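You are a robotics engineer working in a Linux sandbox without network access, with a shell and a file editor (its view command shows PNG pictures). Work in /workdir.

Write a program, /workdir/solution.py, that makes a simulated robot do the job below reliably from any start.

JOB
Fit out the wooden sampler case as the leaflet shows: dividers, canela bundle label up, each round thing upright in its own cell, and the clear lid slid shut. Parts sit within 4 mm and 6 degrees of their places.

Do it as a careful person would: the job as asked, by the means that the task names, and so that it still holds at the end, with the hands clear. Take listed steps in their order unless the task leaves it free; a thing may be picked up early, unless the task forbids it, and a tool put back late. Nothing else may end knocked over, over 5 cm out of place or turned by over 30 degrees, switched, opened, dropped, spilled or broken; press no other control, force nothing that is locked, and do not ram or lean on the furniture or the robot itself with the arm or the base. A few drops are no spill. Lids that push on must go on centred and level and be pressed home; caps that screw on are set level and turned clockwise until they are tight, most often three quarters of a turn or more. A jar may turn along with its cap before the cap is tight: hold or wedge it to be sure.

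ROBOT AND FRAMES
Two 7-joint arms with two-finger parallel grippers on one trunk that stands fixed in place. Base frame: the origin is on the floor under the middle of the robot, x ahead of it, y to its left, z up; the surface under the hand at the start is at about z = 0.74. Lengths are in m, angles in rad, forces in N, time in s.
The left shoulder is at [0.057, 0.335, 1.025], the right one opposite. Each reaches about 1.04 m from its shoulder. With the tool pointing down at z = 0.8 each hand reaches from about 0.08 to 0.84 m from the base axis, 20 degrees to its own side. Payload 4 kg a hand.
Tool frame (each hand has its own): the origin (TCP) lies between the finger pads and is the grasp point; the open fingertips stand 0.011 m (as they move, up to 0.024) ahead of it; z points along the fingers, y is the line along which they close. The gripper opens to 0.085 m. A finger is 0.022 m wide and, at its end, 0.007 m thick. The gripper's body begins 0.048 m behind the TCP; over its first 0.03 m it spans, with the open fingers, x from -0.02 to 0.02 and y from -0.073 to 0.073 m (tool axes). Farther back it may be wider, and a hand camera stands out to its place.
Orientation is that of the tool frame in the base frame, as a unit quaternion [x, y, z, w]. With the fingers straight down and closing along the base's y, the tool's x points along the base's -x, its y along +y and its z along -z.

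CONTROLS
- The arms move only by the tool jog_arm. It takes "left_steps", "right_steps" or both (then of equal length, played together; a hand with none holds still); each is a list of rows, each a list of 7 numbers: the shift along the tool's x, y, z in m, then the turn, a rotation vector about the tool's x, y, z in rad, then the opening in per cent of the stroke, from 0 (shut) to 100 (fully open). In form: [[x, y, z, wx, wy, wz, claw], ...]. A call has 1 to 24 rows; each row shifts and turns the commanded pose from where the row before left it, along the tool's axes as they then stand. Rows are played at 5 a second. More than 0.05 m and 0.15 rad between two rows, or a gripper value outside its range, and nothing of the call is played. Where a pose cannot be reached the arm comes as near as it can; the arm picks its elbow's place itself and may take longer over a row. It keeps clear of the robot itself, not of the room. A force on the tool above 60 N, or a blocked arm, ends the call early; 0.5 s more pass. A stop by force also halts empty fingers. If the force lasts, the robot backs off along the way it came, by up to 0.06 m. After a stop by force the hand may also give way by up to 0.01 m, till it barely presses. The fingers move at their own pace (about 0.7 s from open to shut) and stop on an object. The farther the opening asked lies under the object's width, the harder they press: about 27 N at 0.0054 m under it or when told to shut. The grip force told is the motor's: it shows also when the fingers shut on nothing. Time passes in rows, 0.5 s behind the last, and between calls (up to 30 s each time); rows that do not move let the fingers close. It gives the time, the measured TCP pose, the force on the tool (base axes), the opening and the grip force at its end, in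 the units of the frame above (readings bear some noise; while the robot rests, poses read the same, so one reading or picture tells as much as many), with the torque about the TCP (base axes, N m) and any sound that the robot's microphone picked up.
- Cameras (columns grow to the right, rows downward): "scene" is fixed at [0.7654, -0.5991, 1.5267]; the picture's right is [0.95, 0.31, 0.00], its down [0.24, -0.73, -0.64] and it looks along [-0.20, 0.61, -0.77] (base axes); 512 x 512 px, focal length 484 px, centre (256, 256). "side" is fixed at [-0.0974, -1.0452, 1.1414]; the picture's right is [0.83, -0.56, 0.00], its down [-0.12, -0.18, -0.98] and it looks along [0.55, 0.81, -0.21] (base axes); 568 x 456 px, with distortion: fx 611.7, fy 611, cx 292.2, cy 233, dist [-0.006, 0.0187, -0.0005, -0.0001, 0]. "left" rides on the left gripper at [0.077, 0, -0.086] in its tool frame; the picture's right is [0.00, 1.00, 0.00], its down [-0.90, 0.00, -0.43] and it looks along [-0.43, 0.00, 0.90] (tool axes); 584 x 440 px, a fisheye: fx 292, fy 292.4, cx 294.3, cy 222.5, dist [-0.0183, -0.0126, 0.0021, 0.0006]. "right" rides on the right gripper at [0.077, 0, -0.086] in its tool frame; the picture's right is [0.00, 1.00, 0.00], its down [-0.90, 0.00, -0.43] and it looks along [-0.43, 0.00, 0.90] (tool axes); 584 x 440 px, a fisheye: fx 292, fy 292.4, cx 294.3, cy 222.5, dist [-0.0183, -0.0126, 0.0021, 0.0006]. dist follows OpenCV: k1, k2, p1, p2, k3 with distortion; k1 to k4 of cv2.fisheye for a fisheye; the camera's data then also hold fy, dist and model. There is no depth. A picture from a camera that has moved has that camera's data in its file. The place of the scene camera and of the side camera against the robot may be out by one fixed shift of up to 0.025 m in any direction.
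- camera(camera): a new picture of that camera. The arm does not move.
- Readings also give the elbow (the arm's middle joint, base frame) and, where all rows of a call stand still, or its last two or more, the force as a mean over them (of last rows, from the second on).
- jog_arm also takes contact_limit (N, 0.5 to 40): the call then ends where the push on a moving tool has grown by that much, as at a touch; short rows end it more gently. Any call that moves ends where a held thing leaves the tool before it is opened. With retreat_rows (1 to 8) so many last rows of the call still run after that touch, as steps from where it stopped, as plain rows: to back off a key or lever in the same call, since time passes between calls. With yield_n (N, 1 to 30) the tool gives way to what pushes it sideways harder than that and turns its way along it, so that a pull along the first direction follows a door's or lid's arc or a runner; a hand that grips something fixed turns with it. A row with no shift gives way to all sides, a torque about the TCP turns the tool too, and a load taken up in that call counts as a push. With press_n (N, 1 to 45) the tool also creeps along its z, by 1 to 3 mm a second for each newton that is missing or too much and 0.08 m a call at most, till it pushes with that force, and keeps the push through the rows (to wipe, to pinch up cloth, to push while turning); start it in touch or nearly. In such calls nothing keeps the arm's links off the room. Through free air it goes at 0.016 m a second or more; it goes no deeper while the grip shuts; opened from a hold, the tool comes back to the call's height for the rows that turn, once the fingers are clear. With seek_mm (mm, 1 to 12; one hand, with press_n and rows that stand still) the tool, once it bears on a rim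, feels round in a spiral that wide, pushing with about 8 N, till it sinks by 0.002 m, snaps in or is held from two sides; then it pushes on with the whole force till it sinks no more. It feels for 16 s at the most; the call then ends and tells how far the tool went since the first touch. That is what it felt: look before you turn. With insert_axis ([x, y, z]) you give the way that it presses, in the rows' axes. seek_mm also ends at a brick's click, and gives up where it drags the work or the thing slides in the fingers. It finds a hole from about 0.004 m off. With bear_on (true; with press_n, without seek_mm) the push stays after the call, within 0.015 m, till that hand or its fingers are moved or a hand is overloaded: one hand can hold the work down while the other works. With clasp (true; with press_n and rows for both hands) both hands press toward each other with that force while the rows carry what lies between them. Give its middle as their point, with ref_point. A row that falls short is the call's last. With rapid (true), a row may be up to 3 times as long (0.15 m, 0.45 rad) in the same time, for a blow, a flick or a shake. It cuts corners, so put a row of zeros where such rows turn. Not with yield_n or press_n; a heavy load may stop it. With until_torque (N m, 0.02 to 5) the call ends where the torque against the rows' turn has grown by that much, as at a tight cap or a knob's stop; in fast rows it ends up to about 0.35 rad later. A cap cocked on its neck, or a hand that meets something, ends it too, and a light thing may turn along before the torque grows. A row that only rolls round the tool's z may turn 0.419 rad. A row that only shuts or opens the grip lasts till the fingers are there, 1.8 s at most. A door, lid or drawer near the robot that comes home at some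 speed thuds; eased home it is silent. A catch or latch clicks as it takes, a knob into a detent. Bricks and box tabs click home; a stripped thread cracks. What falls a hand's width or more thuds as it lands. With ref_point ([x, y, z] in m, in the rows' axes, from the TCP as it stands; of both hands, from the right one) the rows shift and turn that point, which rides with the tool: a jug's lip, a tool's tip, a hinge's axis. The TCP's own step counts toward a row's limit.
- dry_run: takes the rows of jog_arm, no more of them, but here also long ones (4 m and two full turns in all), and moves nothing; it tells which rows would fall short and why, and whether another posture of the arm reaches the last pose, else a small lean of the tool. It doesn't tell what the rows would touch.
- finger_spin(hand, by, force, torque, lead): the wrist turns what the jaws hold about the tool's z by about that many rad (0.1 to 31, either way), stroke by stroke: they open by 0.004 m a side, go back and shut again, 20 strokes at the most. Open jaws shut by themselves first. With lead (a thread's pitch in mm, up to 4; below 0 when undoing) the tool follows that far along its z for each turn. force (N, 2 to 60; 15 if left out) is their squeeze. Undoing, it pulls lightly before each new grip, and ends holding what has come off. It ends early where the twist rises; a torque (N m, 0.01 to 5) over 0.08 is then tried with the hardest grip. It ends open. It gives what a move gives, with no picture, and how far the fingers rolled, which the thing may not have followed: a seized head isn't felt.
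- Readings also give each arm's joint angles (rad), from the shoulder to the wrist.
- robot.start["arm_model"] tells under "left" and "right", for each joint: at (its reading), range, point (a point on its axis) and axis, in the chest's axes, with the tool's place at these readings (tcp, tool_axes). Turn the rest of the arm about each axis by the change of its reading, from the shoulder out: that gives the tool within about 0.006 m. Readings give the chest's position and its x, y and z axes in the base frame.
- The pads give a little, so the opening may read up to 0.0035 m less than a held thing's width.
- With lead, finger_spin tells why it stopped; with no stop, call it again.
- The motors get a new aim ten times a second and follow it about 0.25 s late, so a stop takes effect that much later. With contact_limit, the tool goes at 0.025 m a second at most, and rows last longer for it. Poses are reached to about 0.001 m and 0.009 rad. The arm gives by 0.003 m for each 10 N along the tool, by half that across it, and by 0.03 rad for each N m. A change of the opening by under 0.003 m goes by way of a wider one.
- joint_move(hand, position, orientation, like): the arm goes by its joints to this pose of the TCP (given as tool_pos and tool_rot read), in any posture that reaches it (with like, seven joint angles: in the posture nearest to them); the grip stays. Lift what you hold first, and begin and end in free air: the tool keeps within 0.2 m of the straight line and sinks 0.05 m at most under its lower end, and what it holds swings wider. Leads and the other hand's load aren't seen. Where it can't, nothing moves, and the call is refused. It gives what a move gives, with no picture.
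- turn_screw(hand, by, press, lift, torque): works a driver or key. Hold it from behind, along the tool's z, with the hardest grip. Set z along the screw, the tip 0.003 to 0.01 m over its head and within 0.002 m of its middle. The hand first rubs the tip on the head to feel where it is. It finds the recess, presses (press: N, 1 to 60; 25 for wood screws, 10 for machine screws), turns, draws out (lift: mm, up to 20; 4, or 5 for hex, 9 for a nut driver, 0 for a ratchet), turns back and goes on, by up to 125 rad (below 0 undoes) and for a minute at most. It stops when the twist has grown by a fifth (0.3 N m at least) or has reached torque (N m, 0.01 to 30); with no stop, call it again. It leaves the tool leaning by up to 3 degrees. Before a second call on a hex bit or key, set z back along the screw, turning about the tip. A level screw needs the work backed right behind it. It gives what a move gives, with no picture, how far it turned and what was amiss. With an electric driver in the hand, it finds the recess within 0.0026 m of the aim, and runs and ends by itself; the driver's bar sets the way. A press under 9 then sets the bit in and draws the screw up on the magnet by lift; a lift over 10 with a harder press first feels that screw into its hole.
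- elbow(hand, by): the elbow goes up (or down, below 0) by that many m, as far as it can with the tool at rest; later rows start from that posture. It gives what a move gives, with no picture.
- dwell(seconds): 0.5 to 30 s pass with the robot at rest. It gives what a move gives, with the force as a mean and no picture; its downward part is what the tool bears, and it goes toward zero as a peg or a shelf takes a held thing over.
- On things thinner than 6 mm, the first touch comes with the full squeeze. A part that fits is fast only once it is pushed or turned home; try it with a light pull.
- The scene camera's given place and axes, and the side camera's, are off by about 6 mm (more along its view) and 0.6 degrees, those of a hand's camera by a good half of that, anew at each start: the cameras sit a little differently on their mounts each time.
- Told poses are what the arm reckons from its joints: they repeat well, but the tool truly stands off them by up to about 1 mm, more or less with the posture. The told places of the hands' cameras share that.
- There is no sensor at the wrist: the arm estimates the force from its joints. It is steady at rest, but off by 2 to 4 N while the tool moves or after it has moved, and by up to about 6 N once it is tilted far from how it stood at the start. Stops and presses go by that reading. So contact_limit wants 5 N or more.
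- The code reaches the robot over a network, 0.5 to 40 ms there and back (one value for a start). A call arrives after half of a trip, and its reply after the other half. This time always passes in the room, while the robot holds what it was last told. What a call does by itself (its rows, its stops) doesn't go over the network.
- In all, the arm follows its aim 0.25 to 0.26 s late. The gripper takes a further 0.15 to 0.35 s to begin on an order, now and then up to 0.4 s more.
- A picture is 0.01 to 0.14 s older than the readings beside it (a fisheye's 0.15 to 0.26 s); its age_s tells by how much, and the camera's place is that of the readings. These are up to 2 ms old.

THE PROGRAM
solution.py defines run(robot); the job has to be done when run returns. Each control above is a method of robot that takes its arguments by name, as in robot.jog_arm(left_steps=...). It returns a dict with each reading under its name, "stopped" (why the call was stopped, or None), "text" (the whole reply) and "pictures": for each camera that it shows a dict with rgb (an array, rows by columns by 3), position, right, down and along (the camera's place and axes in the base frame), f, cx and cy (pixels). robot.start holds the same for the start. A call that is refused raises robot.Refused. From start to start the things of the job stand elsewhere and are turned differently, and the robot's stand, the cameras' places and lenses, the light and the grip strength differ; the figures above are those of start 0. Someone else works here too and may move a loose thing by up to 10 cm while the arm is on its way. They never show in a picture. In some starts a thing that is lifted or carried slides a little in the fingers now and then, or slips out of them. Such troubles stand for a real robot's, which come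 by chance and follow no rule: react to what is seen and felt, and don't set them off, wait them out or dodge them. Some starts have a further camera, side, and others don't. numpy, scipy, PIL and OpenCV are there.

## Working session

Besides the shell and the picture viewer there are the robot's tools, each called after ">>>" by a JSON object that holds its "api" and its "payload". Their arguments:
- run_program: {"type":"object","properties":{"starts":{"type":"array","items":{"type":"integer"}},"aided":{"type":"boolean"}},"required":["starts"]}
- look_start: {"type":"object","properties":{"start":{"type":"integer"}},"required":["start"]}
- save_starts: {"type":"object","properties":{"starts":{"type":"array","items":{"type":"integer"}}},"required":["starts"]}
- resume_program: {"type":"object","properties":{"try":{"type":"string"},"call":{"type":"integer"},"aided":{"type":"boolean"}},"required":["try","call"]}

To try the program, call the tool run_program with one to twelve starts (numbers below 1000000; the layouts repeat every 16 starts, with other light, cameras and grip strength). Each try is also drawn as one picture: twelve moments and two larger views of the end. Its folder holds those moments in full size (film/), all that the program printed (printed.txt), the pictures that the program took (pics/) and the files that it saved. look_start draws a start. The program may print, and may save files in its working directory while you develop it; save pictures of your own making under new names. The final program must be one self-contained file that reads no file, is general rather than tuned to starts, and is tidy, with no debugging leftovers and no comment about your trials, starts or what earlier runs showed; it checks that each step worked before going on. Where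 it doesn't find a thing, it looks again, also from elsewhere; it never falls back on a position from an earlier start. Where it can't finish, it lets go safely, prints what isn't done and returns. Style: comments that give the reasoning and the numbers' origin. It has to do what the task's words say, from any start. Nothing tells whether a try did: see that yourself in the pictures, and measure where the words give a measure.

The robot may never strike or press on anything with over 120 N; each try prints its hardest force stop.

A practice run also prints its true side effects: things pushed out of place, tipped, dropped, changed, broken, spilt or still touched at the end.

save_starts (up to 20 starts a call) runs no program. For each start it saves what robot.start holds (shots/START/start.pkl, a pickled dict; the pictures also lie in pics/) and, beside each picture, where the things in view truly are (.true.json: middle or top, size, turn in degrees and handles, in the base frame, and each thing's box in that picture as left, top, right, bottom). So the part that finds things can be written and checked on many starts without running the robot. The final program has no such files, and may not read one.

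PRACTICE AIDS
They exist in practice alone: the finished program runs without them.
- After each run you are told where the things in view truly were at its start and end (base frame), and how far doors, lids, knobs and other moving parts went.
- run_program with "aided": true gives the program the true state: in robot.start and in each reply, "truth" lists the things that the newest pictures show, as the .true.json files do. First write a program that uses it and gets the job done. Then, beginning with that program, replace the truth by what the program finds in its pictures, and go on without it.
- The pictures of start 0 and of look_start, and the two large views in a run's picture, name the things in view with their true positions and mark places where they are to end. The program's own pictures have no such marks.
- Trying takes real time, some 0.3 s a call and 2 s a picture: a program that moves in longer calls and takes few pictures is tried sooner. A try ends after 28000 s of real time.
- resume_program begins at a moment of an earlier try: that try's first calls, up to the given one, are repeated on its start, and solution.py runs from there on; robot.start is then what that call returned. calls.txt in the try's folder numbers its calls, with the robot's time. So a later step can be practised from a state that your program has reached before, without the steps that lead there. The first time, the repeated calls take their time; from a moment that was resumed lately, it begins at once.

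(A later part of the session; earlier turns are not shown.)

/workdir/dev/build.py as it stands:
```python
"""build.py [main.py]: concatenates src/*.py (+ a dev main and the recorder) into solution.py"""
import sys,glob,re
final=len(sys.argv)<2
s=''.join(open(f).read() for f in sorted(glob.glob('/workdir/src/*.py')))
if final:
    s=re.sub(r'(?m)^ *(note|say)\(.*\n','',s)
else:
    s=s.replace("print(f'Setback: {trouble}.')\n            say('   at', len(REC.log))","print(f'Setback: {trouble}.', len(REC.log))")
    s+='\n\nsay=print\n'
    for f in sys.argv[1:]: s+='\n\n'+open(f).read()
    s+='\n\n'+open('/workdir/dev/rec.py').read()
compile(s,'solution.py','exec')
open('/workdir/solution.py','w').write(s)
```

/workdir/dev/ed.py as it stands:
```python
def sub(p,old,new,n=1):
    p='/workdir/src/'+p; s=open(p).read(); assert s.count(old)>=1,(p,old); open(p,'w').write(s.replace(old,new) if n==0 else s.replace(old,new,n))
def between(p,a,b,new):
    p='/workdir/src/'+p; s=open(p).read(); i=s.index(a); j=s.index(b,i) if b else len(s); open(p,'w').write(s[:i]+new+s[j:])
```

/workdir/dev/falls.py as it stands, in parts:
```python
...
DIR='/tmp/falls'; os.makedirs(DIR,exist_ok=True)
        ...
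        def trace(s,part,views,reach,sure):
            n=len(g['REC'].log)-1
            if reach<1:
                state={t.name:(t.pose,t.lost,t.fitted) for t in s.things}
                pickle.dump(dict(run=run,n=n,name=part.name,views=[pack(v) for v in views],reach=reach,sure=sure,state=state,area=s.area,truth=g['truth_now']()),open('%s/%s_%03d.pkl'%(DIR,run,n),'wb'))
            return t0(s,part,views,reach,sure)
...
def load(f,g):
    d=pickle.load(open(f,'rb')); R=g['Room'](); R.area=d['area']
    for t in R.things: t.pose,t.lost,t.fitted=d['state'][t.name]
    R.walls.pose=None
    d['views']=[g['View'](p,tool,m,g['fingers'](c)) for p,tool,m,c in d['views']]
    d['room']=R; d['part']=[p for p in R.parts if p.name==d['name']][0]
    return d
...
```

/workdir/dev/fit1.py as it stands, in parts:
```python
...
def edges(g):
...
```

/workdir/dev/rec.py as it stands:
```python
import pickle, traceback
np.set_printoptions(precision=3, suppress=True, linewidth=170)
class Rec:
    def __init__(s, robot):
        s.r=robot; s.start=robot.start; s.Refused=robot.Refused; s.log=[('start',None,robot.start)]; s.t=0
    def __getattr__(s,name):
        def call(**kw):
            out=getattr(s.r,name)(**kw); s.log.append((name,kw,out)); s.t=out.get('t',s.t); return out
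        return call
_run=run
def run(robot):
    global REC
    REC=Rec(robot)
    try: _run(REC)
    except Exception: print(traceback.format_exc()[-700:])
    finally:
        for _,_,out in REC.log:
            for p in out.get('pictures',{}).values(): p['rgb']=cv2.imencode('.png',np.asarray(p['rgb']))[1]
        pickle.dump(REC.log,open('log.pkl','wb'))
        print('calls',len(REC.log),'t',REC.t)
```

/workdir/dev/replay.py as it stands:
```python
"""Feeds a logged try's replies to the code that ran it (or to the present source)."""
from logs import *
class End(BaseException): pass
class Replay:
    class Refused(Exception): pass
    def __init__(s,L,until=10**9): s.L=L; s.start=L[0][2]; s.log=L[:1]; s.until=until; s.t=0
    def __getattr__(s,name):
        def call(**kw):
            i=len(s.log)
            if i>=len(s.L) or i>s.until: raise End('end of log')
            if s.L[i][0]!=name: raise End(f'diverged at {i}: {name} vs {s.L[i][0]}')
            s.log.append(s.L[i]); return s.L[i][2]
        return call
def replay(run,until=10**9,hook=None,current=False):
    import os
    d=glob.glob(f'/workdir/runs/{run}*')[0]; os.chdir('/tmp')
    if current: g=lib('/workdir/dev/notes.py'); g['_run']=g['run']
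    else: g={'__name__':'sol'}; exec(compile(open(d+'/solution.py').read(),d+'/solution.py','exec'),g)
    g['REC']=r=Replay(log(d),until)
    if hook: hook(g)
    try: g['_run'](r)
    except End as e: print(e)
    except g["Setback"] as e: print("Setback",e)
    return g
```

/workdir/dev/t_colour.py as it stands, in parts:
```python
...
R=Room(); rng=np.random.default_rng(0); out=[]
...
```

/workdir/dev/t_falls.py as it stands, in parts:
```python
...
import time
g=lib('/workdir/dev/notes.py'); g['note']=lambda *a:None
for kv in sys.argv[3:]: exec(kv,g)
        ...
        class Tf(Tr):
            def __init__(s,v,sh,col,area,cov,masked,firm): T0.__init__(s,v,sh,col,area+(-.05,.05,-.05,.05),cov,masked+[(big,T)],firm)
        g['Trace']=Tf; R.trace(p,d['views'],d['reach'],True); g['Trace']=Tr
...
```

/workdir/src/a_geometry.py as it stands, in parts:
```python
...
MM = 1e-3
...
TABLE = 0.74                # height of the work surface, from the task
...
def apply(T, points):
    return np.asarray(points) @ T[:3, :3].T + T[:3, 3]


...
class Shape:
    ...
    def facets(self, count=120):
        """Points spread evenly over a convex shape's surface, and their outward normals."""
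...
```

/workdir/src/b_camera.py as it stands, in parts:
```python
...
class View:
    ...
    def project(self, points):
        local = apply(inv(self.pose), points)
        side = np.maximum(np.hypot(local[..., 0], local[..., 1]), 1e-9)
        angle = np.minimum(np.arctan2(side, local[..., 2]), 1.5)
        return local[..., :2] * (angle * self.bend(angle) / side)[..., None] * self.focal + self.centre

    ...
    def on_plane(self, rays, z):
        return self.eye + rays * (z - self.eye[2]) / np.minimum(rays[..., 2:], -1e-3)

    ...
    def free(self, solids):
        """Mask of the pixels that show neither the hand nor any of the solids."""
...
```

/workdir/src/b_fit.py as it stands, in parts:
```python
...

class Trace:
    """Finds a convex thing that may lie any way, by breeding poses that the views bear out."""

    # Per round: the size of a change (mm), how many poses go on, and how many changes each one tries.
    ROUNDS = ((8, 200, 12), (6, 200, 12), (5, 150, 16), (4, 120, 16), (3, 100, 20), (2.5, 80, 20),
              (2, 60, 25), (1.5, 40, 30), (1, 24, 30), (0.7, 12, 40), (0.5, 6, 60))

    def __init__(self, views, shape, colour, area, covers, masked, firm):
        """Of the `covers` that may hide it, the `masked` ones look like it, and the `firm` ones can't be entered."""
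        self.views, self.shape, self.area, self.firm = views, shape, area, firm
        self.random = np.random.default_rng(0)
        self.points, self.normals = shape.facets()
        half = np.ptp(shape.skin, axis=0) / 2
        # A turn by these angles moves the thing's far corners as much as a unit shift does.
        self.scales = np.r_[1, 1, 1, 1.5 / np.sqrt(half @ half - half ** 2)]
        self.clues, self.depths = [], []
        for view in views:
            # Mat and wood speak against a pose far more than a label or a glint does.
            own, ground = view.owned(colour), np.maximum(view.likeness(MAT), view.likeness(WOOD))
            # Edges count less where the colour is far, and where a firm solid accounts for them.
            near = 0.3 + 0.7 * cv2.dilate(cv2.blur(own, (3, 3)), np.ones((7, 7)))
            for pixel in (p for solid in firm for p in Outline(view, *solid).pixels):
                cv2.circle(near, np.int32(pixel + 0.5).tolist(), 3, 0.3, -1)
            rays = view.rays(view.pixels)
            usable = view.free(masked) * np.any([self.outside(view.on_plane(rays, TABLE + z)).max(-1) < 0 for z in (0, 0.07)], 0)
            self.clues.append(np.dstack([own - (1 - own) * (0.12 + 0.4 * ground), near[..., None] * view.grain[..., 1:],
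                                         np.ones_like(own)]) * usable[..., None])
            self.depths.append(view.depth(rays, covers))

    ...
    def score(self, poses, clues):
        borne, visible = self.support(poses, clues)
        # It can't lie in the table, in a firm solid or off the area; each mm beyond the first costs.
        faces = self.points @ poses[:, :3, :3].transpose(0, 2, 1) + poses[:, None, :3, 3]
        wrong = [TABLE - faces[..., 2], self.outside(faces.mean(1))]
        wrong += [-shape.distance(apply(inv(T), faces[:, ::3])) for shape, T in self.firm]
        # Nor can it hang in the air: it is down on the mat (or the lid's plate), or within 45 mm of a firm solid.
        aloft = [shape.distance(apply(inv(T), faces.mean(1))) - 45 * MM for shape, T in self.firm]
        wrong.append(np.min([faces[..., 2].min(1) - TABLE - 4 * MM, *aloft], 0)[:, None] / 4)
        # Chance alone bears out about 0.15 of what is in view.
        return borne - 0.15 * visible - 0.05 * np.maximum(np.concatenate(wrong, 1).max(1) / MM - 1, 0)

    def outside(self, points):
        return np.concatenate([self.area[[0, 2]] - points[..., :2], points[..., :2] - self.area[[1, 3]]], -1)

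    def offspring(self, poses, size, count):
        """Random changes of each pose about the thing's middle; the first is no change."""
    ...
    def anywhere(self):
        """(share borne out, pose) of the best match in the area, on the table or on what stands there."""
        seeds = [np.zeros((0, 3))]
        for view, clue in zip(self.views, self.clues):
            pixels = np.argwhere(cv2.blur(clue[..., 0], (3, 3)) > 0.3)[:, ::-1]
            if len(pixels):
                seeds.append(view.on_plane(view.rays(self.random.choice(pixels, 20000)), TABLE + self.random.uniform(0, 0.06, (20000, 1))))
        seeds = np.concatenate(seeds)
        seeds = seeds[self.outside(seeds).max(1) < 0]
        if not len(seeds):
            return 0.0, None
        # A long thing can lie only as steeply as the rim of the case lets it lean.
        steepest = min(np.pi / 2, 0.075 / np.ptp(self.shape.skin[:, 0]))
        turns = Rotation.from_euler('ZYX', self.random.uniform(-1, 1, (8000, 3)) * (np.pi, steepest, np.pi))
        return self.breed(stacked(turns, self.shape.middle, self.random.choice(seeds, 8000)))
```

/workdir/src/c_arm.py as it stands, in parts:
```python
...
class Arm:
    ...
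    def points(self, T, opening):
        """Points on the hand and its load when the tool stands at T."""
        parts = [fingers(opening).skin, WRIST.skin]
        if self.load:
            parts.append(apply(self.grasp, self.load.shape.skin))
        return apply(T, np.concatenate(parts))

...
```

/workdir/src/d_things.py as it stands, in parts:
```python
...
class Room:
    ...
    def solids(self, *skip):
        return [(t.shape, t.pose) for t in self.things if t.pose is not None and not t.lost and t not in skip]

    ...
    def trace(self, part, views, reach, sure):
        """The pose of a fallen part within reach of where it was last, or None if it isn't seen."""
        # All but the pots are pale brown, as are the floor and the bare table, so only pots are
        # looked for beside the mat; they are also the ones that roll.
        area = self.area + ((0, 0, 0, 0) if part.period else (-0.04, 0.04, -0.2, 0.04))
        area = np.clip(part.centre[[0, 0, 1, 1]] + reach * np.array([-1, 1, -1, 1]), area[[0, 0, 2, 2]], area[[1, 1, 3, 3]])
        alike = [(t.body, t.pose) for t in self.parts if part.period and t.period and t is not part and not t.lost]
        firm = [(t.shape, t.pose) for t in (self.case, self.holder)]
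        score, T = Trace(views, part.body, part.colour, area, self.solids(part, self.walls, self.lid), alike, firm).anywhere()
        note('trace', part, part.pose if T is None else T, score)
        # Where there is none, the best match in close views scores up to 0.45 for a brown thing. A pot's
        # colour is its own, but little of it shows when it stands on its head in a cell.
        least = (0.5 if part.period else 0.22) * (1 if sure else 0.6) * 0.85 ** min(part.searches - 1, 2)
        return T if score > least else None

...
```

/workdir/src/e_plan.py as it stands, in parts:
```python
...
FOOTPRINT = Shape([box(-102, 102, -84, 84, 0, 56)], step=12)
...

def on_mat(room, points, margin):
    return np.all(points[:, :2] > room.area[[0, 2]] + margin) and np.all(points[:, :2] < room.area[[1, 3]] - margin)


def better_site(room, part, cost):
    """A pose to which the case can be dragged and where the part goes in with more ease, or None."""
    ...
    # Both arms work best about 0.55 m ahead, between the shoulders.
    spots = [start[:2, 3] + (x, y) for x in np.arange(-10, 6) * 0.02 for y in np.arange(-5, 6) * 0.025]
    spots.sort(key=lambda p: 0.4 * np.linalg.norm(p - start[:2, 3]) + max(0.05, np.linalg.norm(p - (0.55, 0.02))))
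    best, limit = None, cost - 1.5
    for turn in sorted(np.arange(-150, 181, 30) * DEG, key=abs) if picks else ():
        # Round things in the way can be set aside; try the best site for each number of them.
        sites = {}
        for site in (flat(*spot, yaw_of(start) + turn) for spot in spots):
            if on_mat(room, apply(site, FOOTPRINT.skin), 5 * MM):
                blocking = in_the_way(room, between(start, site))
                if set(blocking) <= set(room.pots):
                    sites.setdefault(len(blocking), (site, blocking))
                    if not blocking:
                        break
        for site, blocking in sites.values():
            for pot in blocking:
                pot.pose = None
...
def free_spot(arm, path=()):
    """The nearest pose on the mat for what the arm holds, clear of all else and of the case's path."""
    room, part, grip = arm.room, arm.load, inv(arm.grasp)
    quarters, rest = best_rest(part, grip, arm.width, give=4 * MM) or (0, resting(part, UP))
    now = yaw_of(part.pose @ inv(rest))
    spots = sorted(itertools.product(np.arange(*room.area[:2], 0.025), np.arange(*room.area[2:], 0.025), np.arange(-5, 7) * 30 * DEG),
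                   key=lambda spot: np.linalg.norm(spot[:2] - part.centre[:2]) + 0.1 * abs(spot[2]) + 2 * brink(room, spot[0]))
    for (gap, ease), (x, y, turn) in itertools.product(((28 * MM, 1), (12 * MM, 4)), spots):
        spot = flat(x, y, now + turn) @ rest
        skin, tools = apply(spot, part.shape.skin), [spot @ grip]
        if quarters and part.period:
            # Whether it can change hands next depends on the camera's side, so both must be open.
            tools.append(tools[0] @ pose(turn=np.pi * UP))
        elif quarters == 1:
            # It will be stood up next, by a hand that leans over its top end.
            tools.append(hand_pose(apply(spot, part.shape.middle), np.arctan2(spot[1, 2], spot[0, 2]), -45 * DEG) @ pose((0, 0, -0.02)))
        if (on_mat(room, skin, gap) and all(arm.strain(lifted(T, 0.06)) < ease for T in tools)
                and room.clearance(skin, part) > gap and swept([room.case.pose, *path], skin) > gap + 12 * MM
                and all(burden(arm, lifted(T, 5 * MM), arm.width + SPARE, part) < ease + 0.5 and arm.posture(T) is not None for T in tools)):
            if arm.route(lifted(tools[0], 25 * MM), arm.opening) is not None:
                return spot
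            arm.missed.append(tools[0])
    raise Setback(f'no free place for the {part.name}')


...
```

View /tmp/m.png

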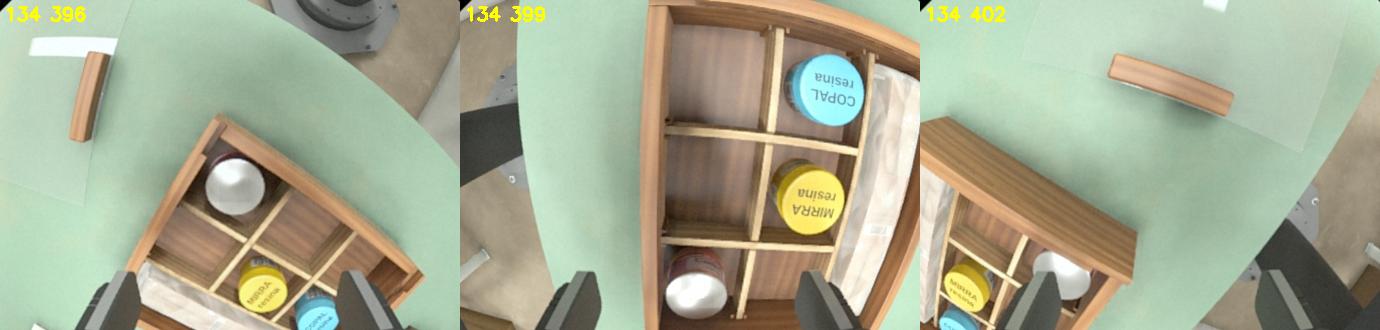

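```bash
cd /workdir/dev; cat > /tmp/e3.py <<'EOF'
import sys; sys.path.insert(0,'/workdir/dev')
from ed import *
sub('b_fit.py','''        self.points, self.normals = shape.facets()
''','''        self.points, normals = shape.facets()
        self.normals = normals * (normals[:, 2:] > -0.9)       # the underside may have any colour
''')
EOF
python3 /tmp/e3.py; (PAT='02[3-6]*' python3 t_falls.py 0/1 sure > /tmp/tf_sure.txt 2>&1 &) ; sleep 560; cat /tmp/tf_sure.txt; ls /tmp/falls | grep -c 027; pgrep -a python
```

```text
23 81:45 canela bu v3 0.70 vis 0.00 12s e[ -4  -0   0] dt  1
23 81:67 canela bu v3 0.78 vis 0.00 10s e[ -3  -1  -0] dt  3
23 85:33 champa tu v3 0.36 vis 0.00  8s e[ -0   0   0] dt  0
23 85:143 right sho v3 0.58 vis 0.00  8s e[  0   1   0] dt  1
23 85:266 champa tu v3 0.42 vis 0.00  8s e[  0  -0   1] dt  1
23 85:349 lid       v3 0.61 vis 0.00  6s e[  1   1  -6] dt  4
23 85:372 lid       v3 0.61 vis 0.00  7s e[  1  -0  -4] dt  3
23 89:43 canela bu v3 0.60 vis 0.00 10s e[ -1   0   1] dt -1
23 89:55 canela bu v3 0.62 vis 0.00  9s e[  3   0  -0] dt -0
23 89:73 canela bu v3 0.61 vis 0.00  9s e[  5  -1   0] dt -0
23 90:269 lid       v3 0.60 vis 0.00  7s e[ -0 141   9] dt  8
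23 91:274 lid       v3 0.64 vis 0.00  7s e[  1   2  -0] dt  1
23 91:279 lid       v5 0.60 vis 0.00 10s e[  2   1  -8] dt  6
23 94:45 canela bu v3 0.62 vis 0.00 12s e[ -3   0   0] dt  1
23 94:58 canela bu v3 0.60 vis 0.00 11s e[ -4   1  -0] dt  2
24 121:198 champa tu v3 0.50 vis 0.00  8s e[  1   1   1] dt  1
24 123:131 slotted l v3 0.66 vis 0.00  9s e[ -2   1   1] dt  1
24 124:305 lid       v3 0.60 vis 0.00  7s e[  1   1   2] dt  2
24 85:171 mirra tin v3 0.71 vis 0.00  8s e[  0   0   1] dt  2
24 89:73 plain lon v3 0.74 vis 0.00  5s e[ -1  -0   1] dt -1
24 94:194 rosa tin  v3 0.67 vis 0.00  8s e[ -0   0   1] dt  2
25 128:116 left shor v3 0.76 vis 0.00  6s e[  0  -1   1] dt  2
25 129:47 canela bu v3 0.66 vis 0.00 10s e[  2   0   0] dt-59
25 129:166 left shor v3 0.53 vis 0.00  9s e[  0   1   1] dt  3
25 130:72 canela bu v3 0.77 vis 0.00 11s e[  3  -0   0] dt  0
25 130:98 plain lon v3 0.74 vis 0.00  8s e[ 20   1   0] dt -5
25 130:124 plain lon v2 0.76 vis 0.00  8s e[-11   3  -3] dt -2
25 131:73 plain lon v3 0.74 vis 0.00 10s e[ -1   1  -0] dt -3
25 131:135 slotted l v3 0.61 vis 0.00 12s e[  1  -1  -0] dt  1
25 131:194 right sho v3 0.67 vis 0.00  6s e[ -0   1  -1] dt  0
25 132:76 plain lon v3 0.77 vis 0.00  8s e[  0  -0  -0] dt -1
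25 132:139 slotted l v3 0.74 vis 0.00 10s e[  0   1  -1] dt  0
25 132:200 left shor v3 0.66 vis 0.00 11s e[ -1   0   1] dt -1
25 132:263 copal tin v3 0.74 vis 0.00  9s e[ -1  -0   1] dt  1
25 132:305 mirra tin v3 0.78 vis 0.00  9s e[  1  -0   1] dt  2
25 132:328 rosa tin  v3 0.40 vis 0.00 10s e[  2   1  -0] dt  2
25 132:356 rosa tin  v2 0.32 vis 0.00  4s e[  0  -1  -0] dt  2
26 128:121 left shor v3 0.74 vis 0.00  8s e[  0  -0  -0] dt  1
26 128:167 right sho v3 0.83 vis 0.00  9s e[  1   1  -0] dt -0
26 128:235 copal tin v3 0.45 vis 0.00 10s e[  1  -1   0] dt  2
26 128:258 copal tin v3 0.57 vis 0.00  6s e[  1  -1   0] dt -1
26 129:48 canela bu v3 0.65 vis 0.00 10s e[  3   0  -0] dt  0
26 129:155 left shor v3 0.37 vis 0.00  8s e[311 155 -156] dt 62
26 129:183 left shor v2 0.54 vis 0.00  4s e[-181 -275 527] dt 56
26 130:71 canela bu v3 0.77 vis 0.00  7s e[  4  -0   1] dt  1
26 130:85 canela bu v3 0.72 vis 0.00  7s e[ -4  -1   2] dt  2
26 130:105 canela bu v3 0.74 vis 0.00  9s e[ -4  -0   1] dt  1
26 130:119 canela bu v3 0.78 vis 0.00  8s e[  4  -1  -0] dt  1
26 130:135 canela bu v3 0.76 vis 0.00  6s e[ -4  -1   0] dt  1
26 130:154 canela bu v3 0.77 vis 0.00  7s e[  4  -1   0] dt  2
26 130:168 canela bu v3 0.71 vis 0.00 10s e[ -3  -1   0] dt  2
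26 130:185 canela bu v3 0.73 vis 0.00  8s e[  3   0   0] dt  1
26 130:203 canela bu v3 0.75 vis 0.00  9s e[  3   1  -0] dt  1
84
```

```bash
cd /workdir/dev; tail -n +54 /tmp/tf_sure.txt; pgrep -a python; grep -n "underside" ../src/b_fit.py; ls /tmp/falls | grep 027_start136
```

```text
112:        self.normals = normals * (normals[:, 2:] > -0.9)       # the underside may have any colour
027_start136_056.pkl
027_start136_062.pkl
027_start136_149.pkl
027_start136_153.pkl
027_start136_179.pkl
```

```bash
cd /workdir/dev; wc -l /tmp/tf_sure.txt; tail -3 /tmp/tf_sure.txt; ls /tmp/falls | wc -l; PAT='027_start136*' timeout 200 python3 t_falls.py 0/1 sure;  PAT='027_start136*' timeout 200 python3 t_falls.py 0/1 weak; PAT='026_start129_1[58]*' timeout 100 python3 t_falls.py 0/1 weak
```

```text
53 /tmp/tf_sure.txt
26 130:168 canela bu v3 0.71 vis 0.00 10s e[ -3  -1   0] dt  2
26 130:185 canela bu v3 0.73 vis 0.00  8s e[  3   0   0] dt  1
26 130:203 canela bu v3 0.75 vis 0.00  9s e[  3   1  -0] dt  1
277
27 136:62 canela bu v3 0.81 vis 0.00  7s e[ -3  -0  -1] dt  1
27 136:153 left shor v3 0.33 vis 0.00  5s e[-163 -153 -127] dt 30
27 136:179 left shor v2 0.73 vis 0.00  4s e[232 407 114] dt 36
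27 136:56 canela bu v2 0.79 vis 0.00  5s e[ -4  -0   1] dt  1
27 136:149 left shor v2 0.62 vis 0.00  4s e[ -1   0   1] dt  0
26 129:150 left shor v2 0.35 vis 0.00  4s e[-255 -39 -150] dt 65
```

```bash
cd /workdir/dev; cat > /tmp/show_fall.py <<'EOF'
import sys; sys.path.insert(0,'/workdir/dev')
from falls import *
import cv2
g=lib('/workdir/dev/notes.py'); g['note']=lambda *a:None
T0=g['Trace']; last=[]
class Tr(T0):
    def anywhere(s): r=T0.anywhere(s); last.append(r); return r
g['Trace']=Tr
rows=[]
for name in sys.argv[1:]:
    d=load(DIR+'/'+name+'.pkl',g); R,p=d['room'],d['part']; R.trace(p,d['views'],d['reach'],d['sure']); sc,T=last[-1]
    print(name,sc,np.round(apply(T,p.shape.middle),3),R.area)
    ims=[]
    for v in d['views'][-2:]:
        im=np.ascontiguousarray(v.rgb.astype(np.uint8)[...,::-1])
        for px in v.project(apply(T,p.body.edges[0])): cv2.circle(im,np.int32(px).tolist(),1,(0,0,255),-1)
        ims.append(im)
    rows.append(np.hstack(ims))
cv2.imwrite('/tmp/m.png',np.vstack(rows))
EOF
python3 /tmp/show_fall.py 027_start136_179 026_start129_183
```

```text
027_start136_179 0.7265626138552773 [ 0.585 -0.414  0.786] [ 0.423  1.044 -0.438  0.561]
026_start129_183 0.5395863252192246 [ 0.507 -0.384  0.772] [ 0.372  0.993 -0.384  0.612]
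```

View /tmp/m.png

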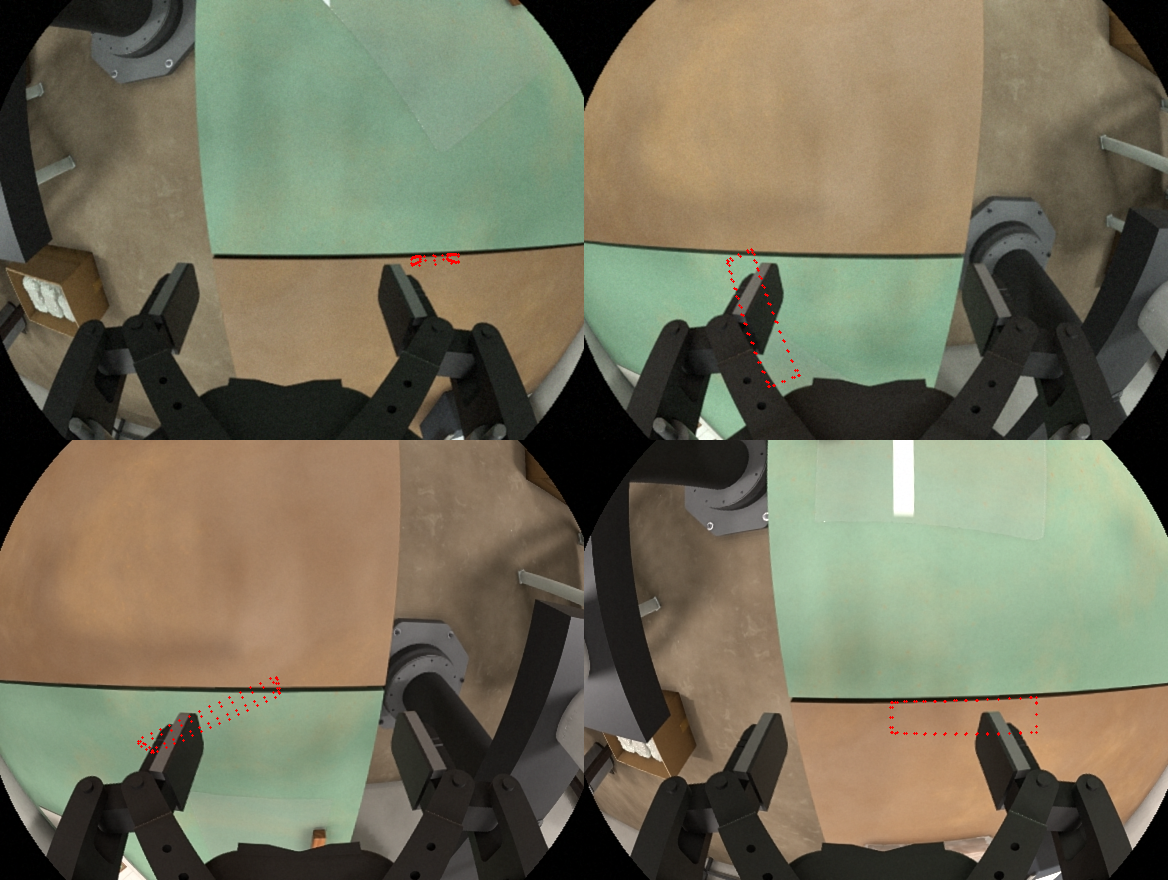

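```bash
cd /workdir/dev; cat > /tmp/e4.py <<'EOF'
import sys; sys.path.insert(0,'/workdir/dev')
from ed import *
sub('b_fit.py','''class Trace:
''','''def outside(points, area):
    """How far each point lies outside an area (x0, x1, y0, y1); below 0 within it."""
    return np.maximum(area[[0, 2]] - points[..., :2], points[..., :2] - area[[1, 3]]).max(-1)


class Trace:
''')
sub('b_fit.py','''colour, area, covers, masked, firm):''','''colour, area, mat, covers, masked, firm):''')
sub('b_fit.py','''            # Edges count less where the colour is far, and where a firm solid accounts for them.
            near = 0.3 + 0.7 * cv2.dilate(cv2.blur(own, (3, 3)), np.ones((7, 7)))
''','''            # Edges count less where the colour is far, and where a firm solid or the mat's rim accounts for them.
            near, rays = 0.3 + 0.7 * cv2.dilate(cv2.blur(own, (3, 3)), np.ones((7, 7))), view.rays(view.pixels)
''')
sub('b_fit.py','''            rays = view.rays(view.pixels)
            usable = view.free(masked) * np.any([self.outside(view.on_plane(rays, TABLE + z)).max(-1) < 0 for z in (0, 0.07)], 0)
''','''            near[np.abs(outside(view.on_plane(rays, TABLE), mat)) < 12 * MM] = 0
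            usable = view.free(masked) * np.any([outside(view.on_plane(rays, TABLE + z), area) < 0 for z in (0, 0.07)], 0)
''')
sub('b_fit.py','''self.outside(faces.mean(1))]''','''outside(faces.mean(1, keepdims=True), self.area)]''')
sub('b_fit.py','''    def outside(self, points):
        return np.concatenate([self.area[[0, 2]] - points[..., :2], points[..., :2] - self.area[[1, 3]]], -1)

''','')
sub('b_fit.py','''self.outside(seeds).max(1) < 0''','''outside(seeds, self.area) < 0''')
sub('d_things.py','''        score, T = Trace(views, part.body, part.colour, area, self.solids(part, self.walls, self.lid), alike, firm).anywhere()
''','''        covers = self.solids(part, self.walls, self.lid)
        score, T = Trace(views, part.body, part.colour, area, self.area, covers, alike, firm).anywhere()
''')
sub('e_plan.py','''def on_mat(room, points, margin):
    return np.all(points[:, :2] > room.area[[0, 2]] + margin) and np.all(points[:, :2] < room.area[[1, 3]] - margin)


''','')
sub('e_plan.py','''on_mat(room, apply(site, FOOTPRINT.skin), 5 * MM)''','''outside(apply(site, FOOTPRINT.skin), room.area).max() < -5 * MM''')
sub('e_plan.py','''on_mat(room, skin, gap)''','''outside(skin, room.area).max() < -gap''')
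EOF
python3 /tmp/e4.py; grep -n "on_mat\|self.outside" ../src/*.py; sed -i 's/def __init__(s,v,sh,col,area,cov,masked,firm): T0.__init__(s,v,sh,col,area+(-.05,.05,-.05,.05),cov/def __init__(s,v,sh,col,area,mat,cov,masked,firm): T0.__init__(s,v,sh,col,area+(-.05,.05,-.05,.05),mat,cov/' t_falls.py;  python3 /tmp/show_fall.py 027_start136_179 026_start129_183 026_start129_155 027_start136_153; (PAT='027_start13[0357]*' setsid python3 t_falls.py 0/1 sure > /tmp/tf_sure.txt 2>&1 &);  PAT='026_start13[12]*' timeout 500 python3 t_falls.py 0/1 sure; cat /tmp/tf_sure.txt
```

```text
027_start136_179 0.2839166892947303 [ 0.427 -0.441  0.756] [ 0.423  1.044 -0.438  0.561]
026_start129_183 0.29292378393936597 [ 0.525 -0.384  0.774] [ 0.372  0.993 -0.384  0.612]
026_start129_155 0.3444733460662888 [0.465 0.026 0.759] [ 0.372  0.993 -0.384  0.612]
027_start136_153 0.2841010915533907 [ 0.424 -0.17   0.778] [ 0.423  1.044 -0.438  0.561]
26 131:74 plain lon v3 0.72 vis 0.00  6s e[ -1   0  -0] dt  3
26 131:146 slotted l v3 0.59 vis 0.00  5s e[  0  -1   0] dt  4
26 131:203 right sho v3 0.66 vis 0.00  4s e[-11   3  -3] dt  0
26 131:279 rosa tin  v3 0.55 vis 0.00  6s e[ -0   0  -1] dt -0
26 131:298 rosa tin  v3 0.55 vis 0.00  6s e[  0  -0  -0] dt -0
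26 131:349 champa tu v3 0.43 vis 0.00  6s e[  0  -0  -0] dt -2
26 131:370 champa tu v3 0.39 vis 0.00  7s e[ -1   1   0] dt -2
26 131:425 clay burn v3 0.60 vis 0.00  5s e[  0   1   0] dt  3
26 131:482 lid       v3 0.58 vis 0.00  5s e[  0 142   0] dt  1
26 132:83 plain lon v3 0.80 vis 0.00  7s e[ -0   0  -1] dt -1
26 132:155 slotted l v3 0.76 vis 0.00  7s e[ -2   1  -1] dt  2
26 132:219 left shor v3 0.69 vis 0.00  6s e[  0  -1   0] dt  1
26 132:310 copal tin v3 0.65 vis 0.00  5s e[ -0   0   0] dt -3
26 132:331 copal tin v3 0.62 vis 0.00  5s e[ -0  -0  -0] dt -1
26 132:384 mirra tin v3 0.79 vis 0.00  6s e[ -0   1   0] dt  1
26 132:410 rosa tin  v3 0.40 vis 0.00  6s e[  1   0  -1] dt  4
26 132:423 rosa tin  v3 0.34 vis 0.00  5s e[ -1   1  -0] dt  2
26 132:449 rosa tin  v3 0.13 vis 0.00  4s e[-56  39 -95] dt -4
26 132:455 rosa tin  v3 0.13 vis 0.00  5s e[ 36 -59 -94] dt -1
26 132:482 rosa tin  v2 0.48 vis 0.00  5s e[  0   0   1] dt -0
26 132:486 rosa tin  v4 0.49 vis 0.00 10s e[  1   0   0] dt -1
26 132:506 rosa tin  v3 0.59 vis 0.00  6s e[  0   1   1] dt -0
26 132:558 champa tu v3 0.41 vis 0.00  6s e[ -1   0   0] dt -1
26 132:582 champa tu v3 0.36 vis 0.00  5s e[ -1   1  -0] dt -3
26 132:653 pino tub  v3 0.79 vis 0.00  6s e[ -0   2   1] dt  3
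26 132:687 lid       v3 0.45 vis 0.00  5s e[  1 142  -1] dt 11
bash: line 318: setsid: command not found
```

```bash
cd /workdir/dev; pgrep -a python; python3 build.py notes.py chaos.py; cat chaos.py | head -50; wc -l ../solution.py
```

```text
# development only: lets parts fall over the case, to exercise the recovery
_carry=Job.carry; DROPPED=set(); P=0.6; RNG=[]
def carry(s,arm,spot):
    part=arm.load
    if not RNG: RNG.append(np.random.default_rng(int(abs(s.robot.start['left_tool_pos'][0])*1e5)+SEED))
    rng=RNG[0]
    if part.name not in DROPPED:
        DROPPED.add(part.name)
        if rng.random()<P:
            goal=s.over(arm,spot,75*MM); back=np.r_[unit((arm.aim-goal)[:2,3]),0]; d=max(0,rng.uniform(-.02,.12))
            mid=pose(back*d)@goal@pose(turn=rng.uniform(-3,3)*d*UP)
            if arm.strain(mid)==np.inf: mid=pose(back*d)@goal
            arm.travel(mid); arm.load=None
            arm.run(glide(mid,pose(-back*d*.3)@mid,pace=.15),claw=arm.width+20*MM,rest=3)
            part.pose=arm.tool@arm.grasp; arm.grip(0)
            raise Setback(f'the {part.name} DROPPED {d*1e3:.0f}',lost=part)
    _carry(s,arm,spot)
Job.carry=carry
SEED=0
2446 ../solution.py
```

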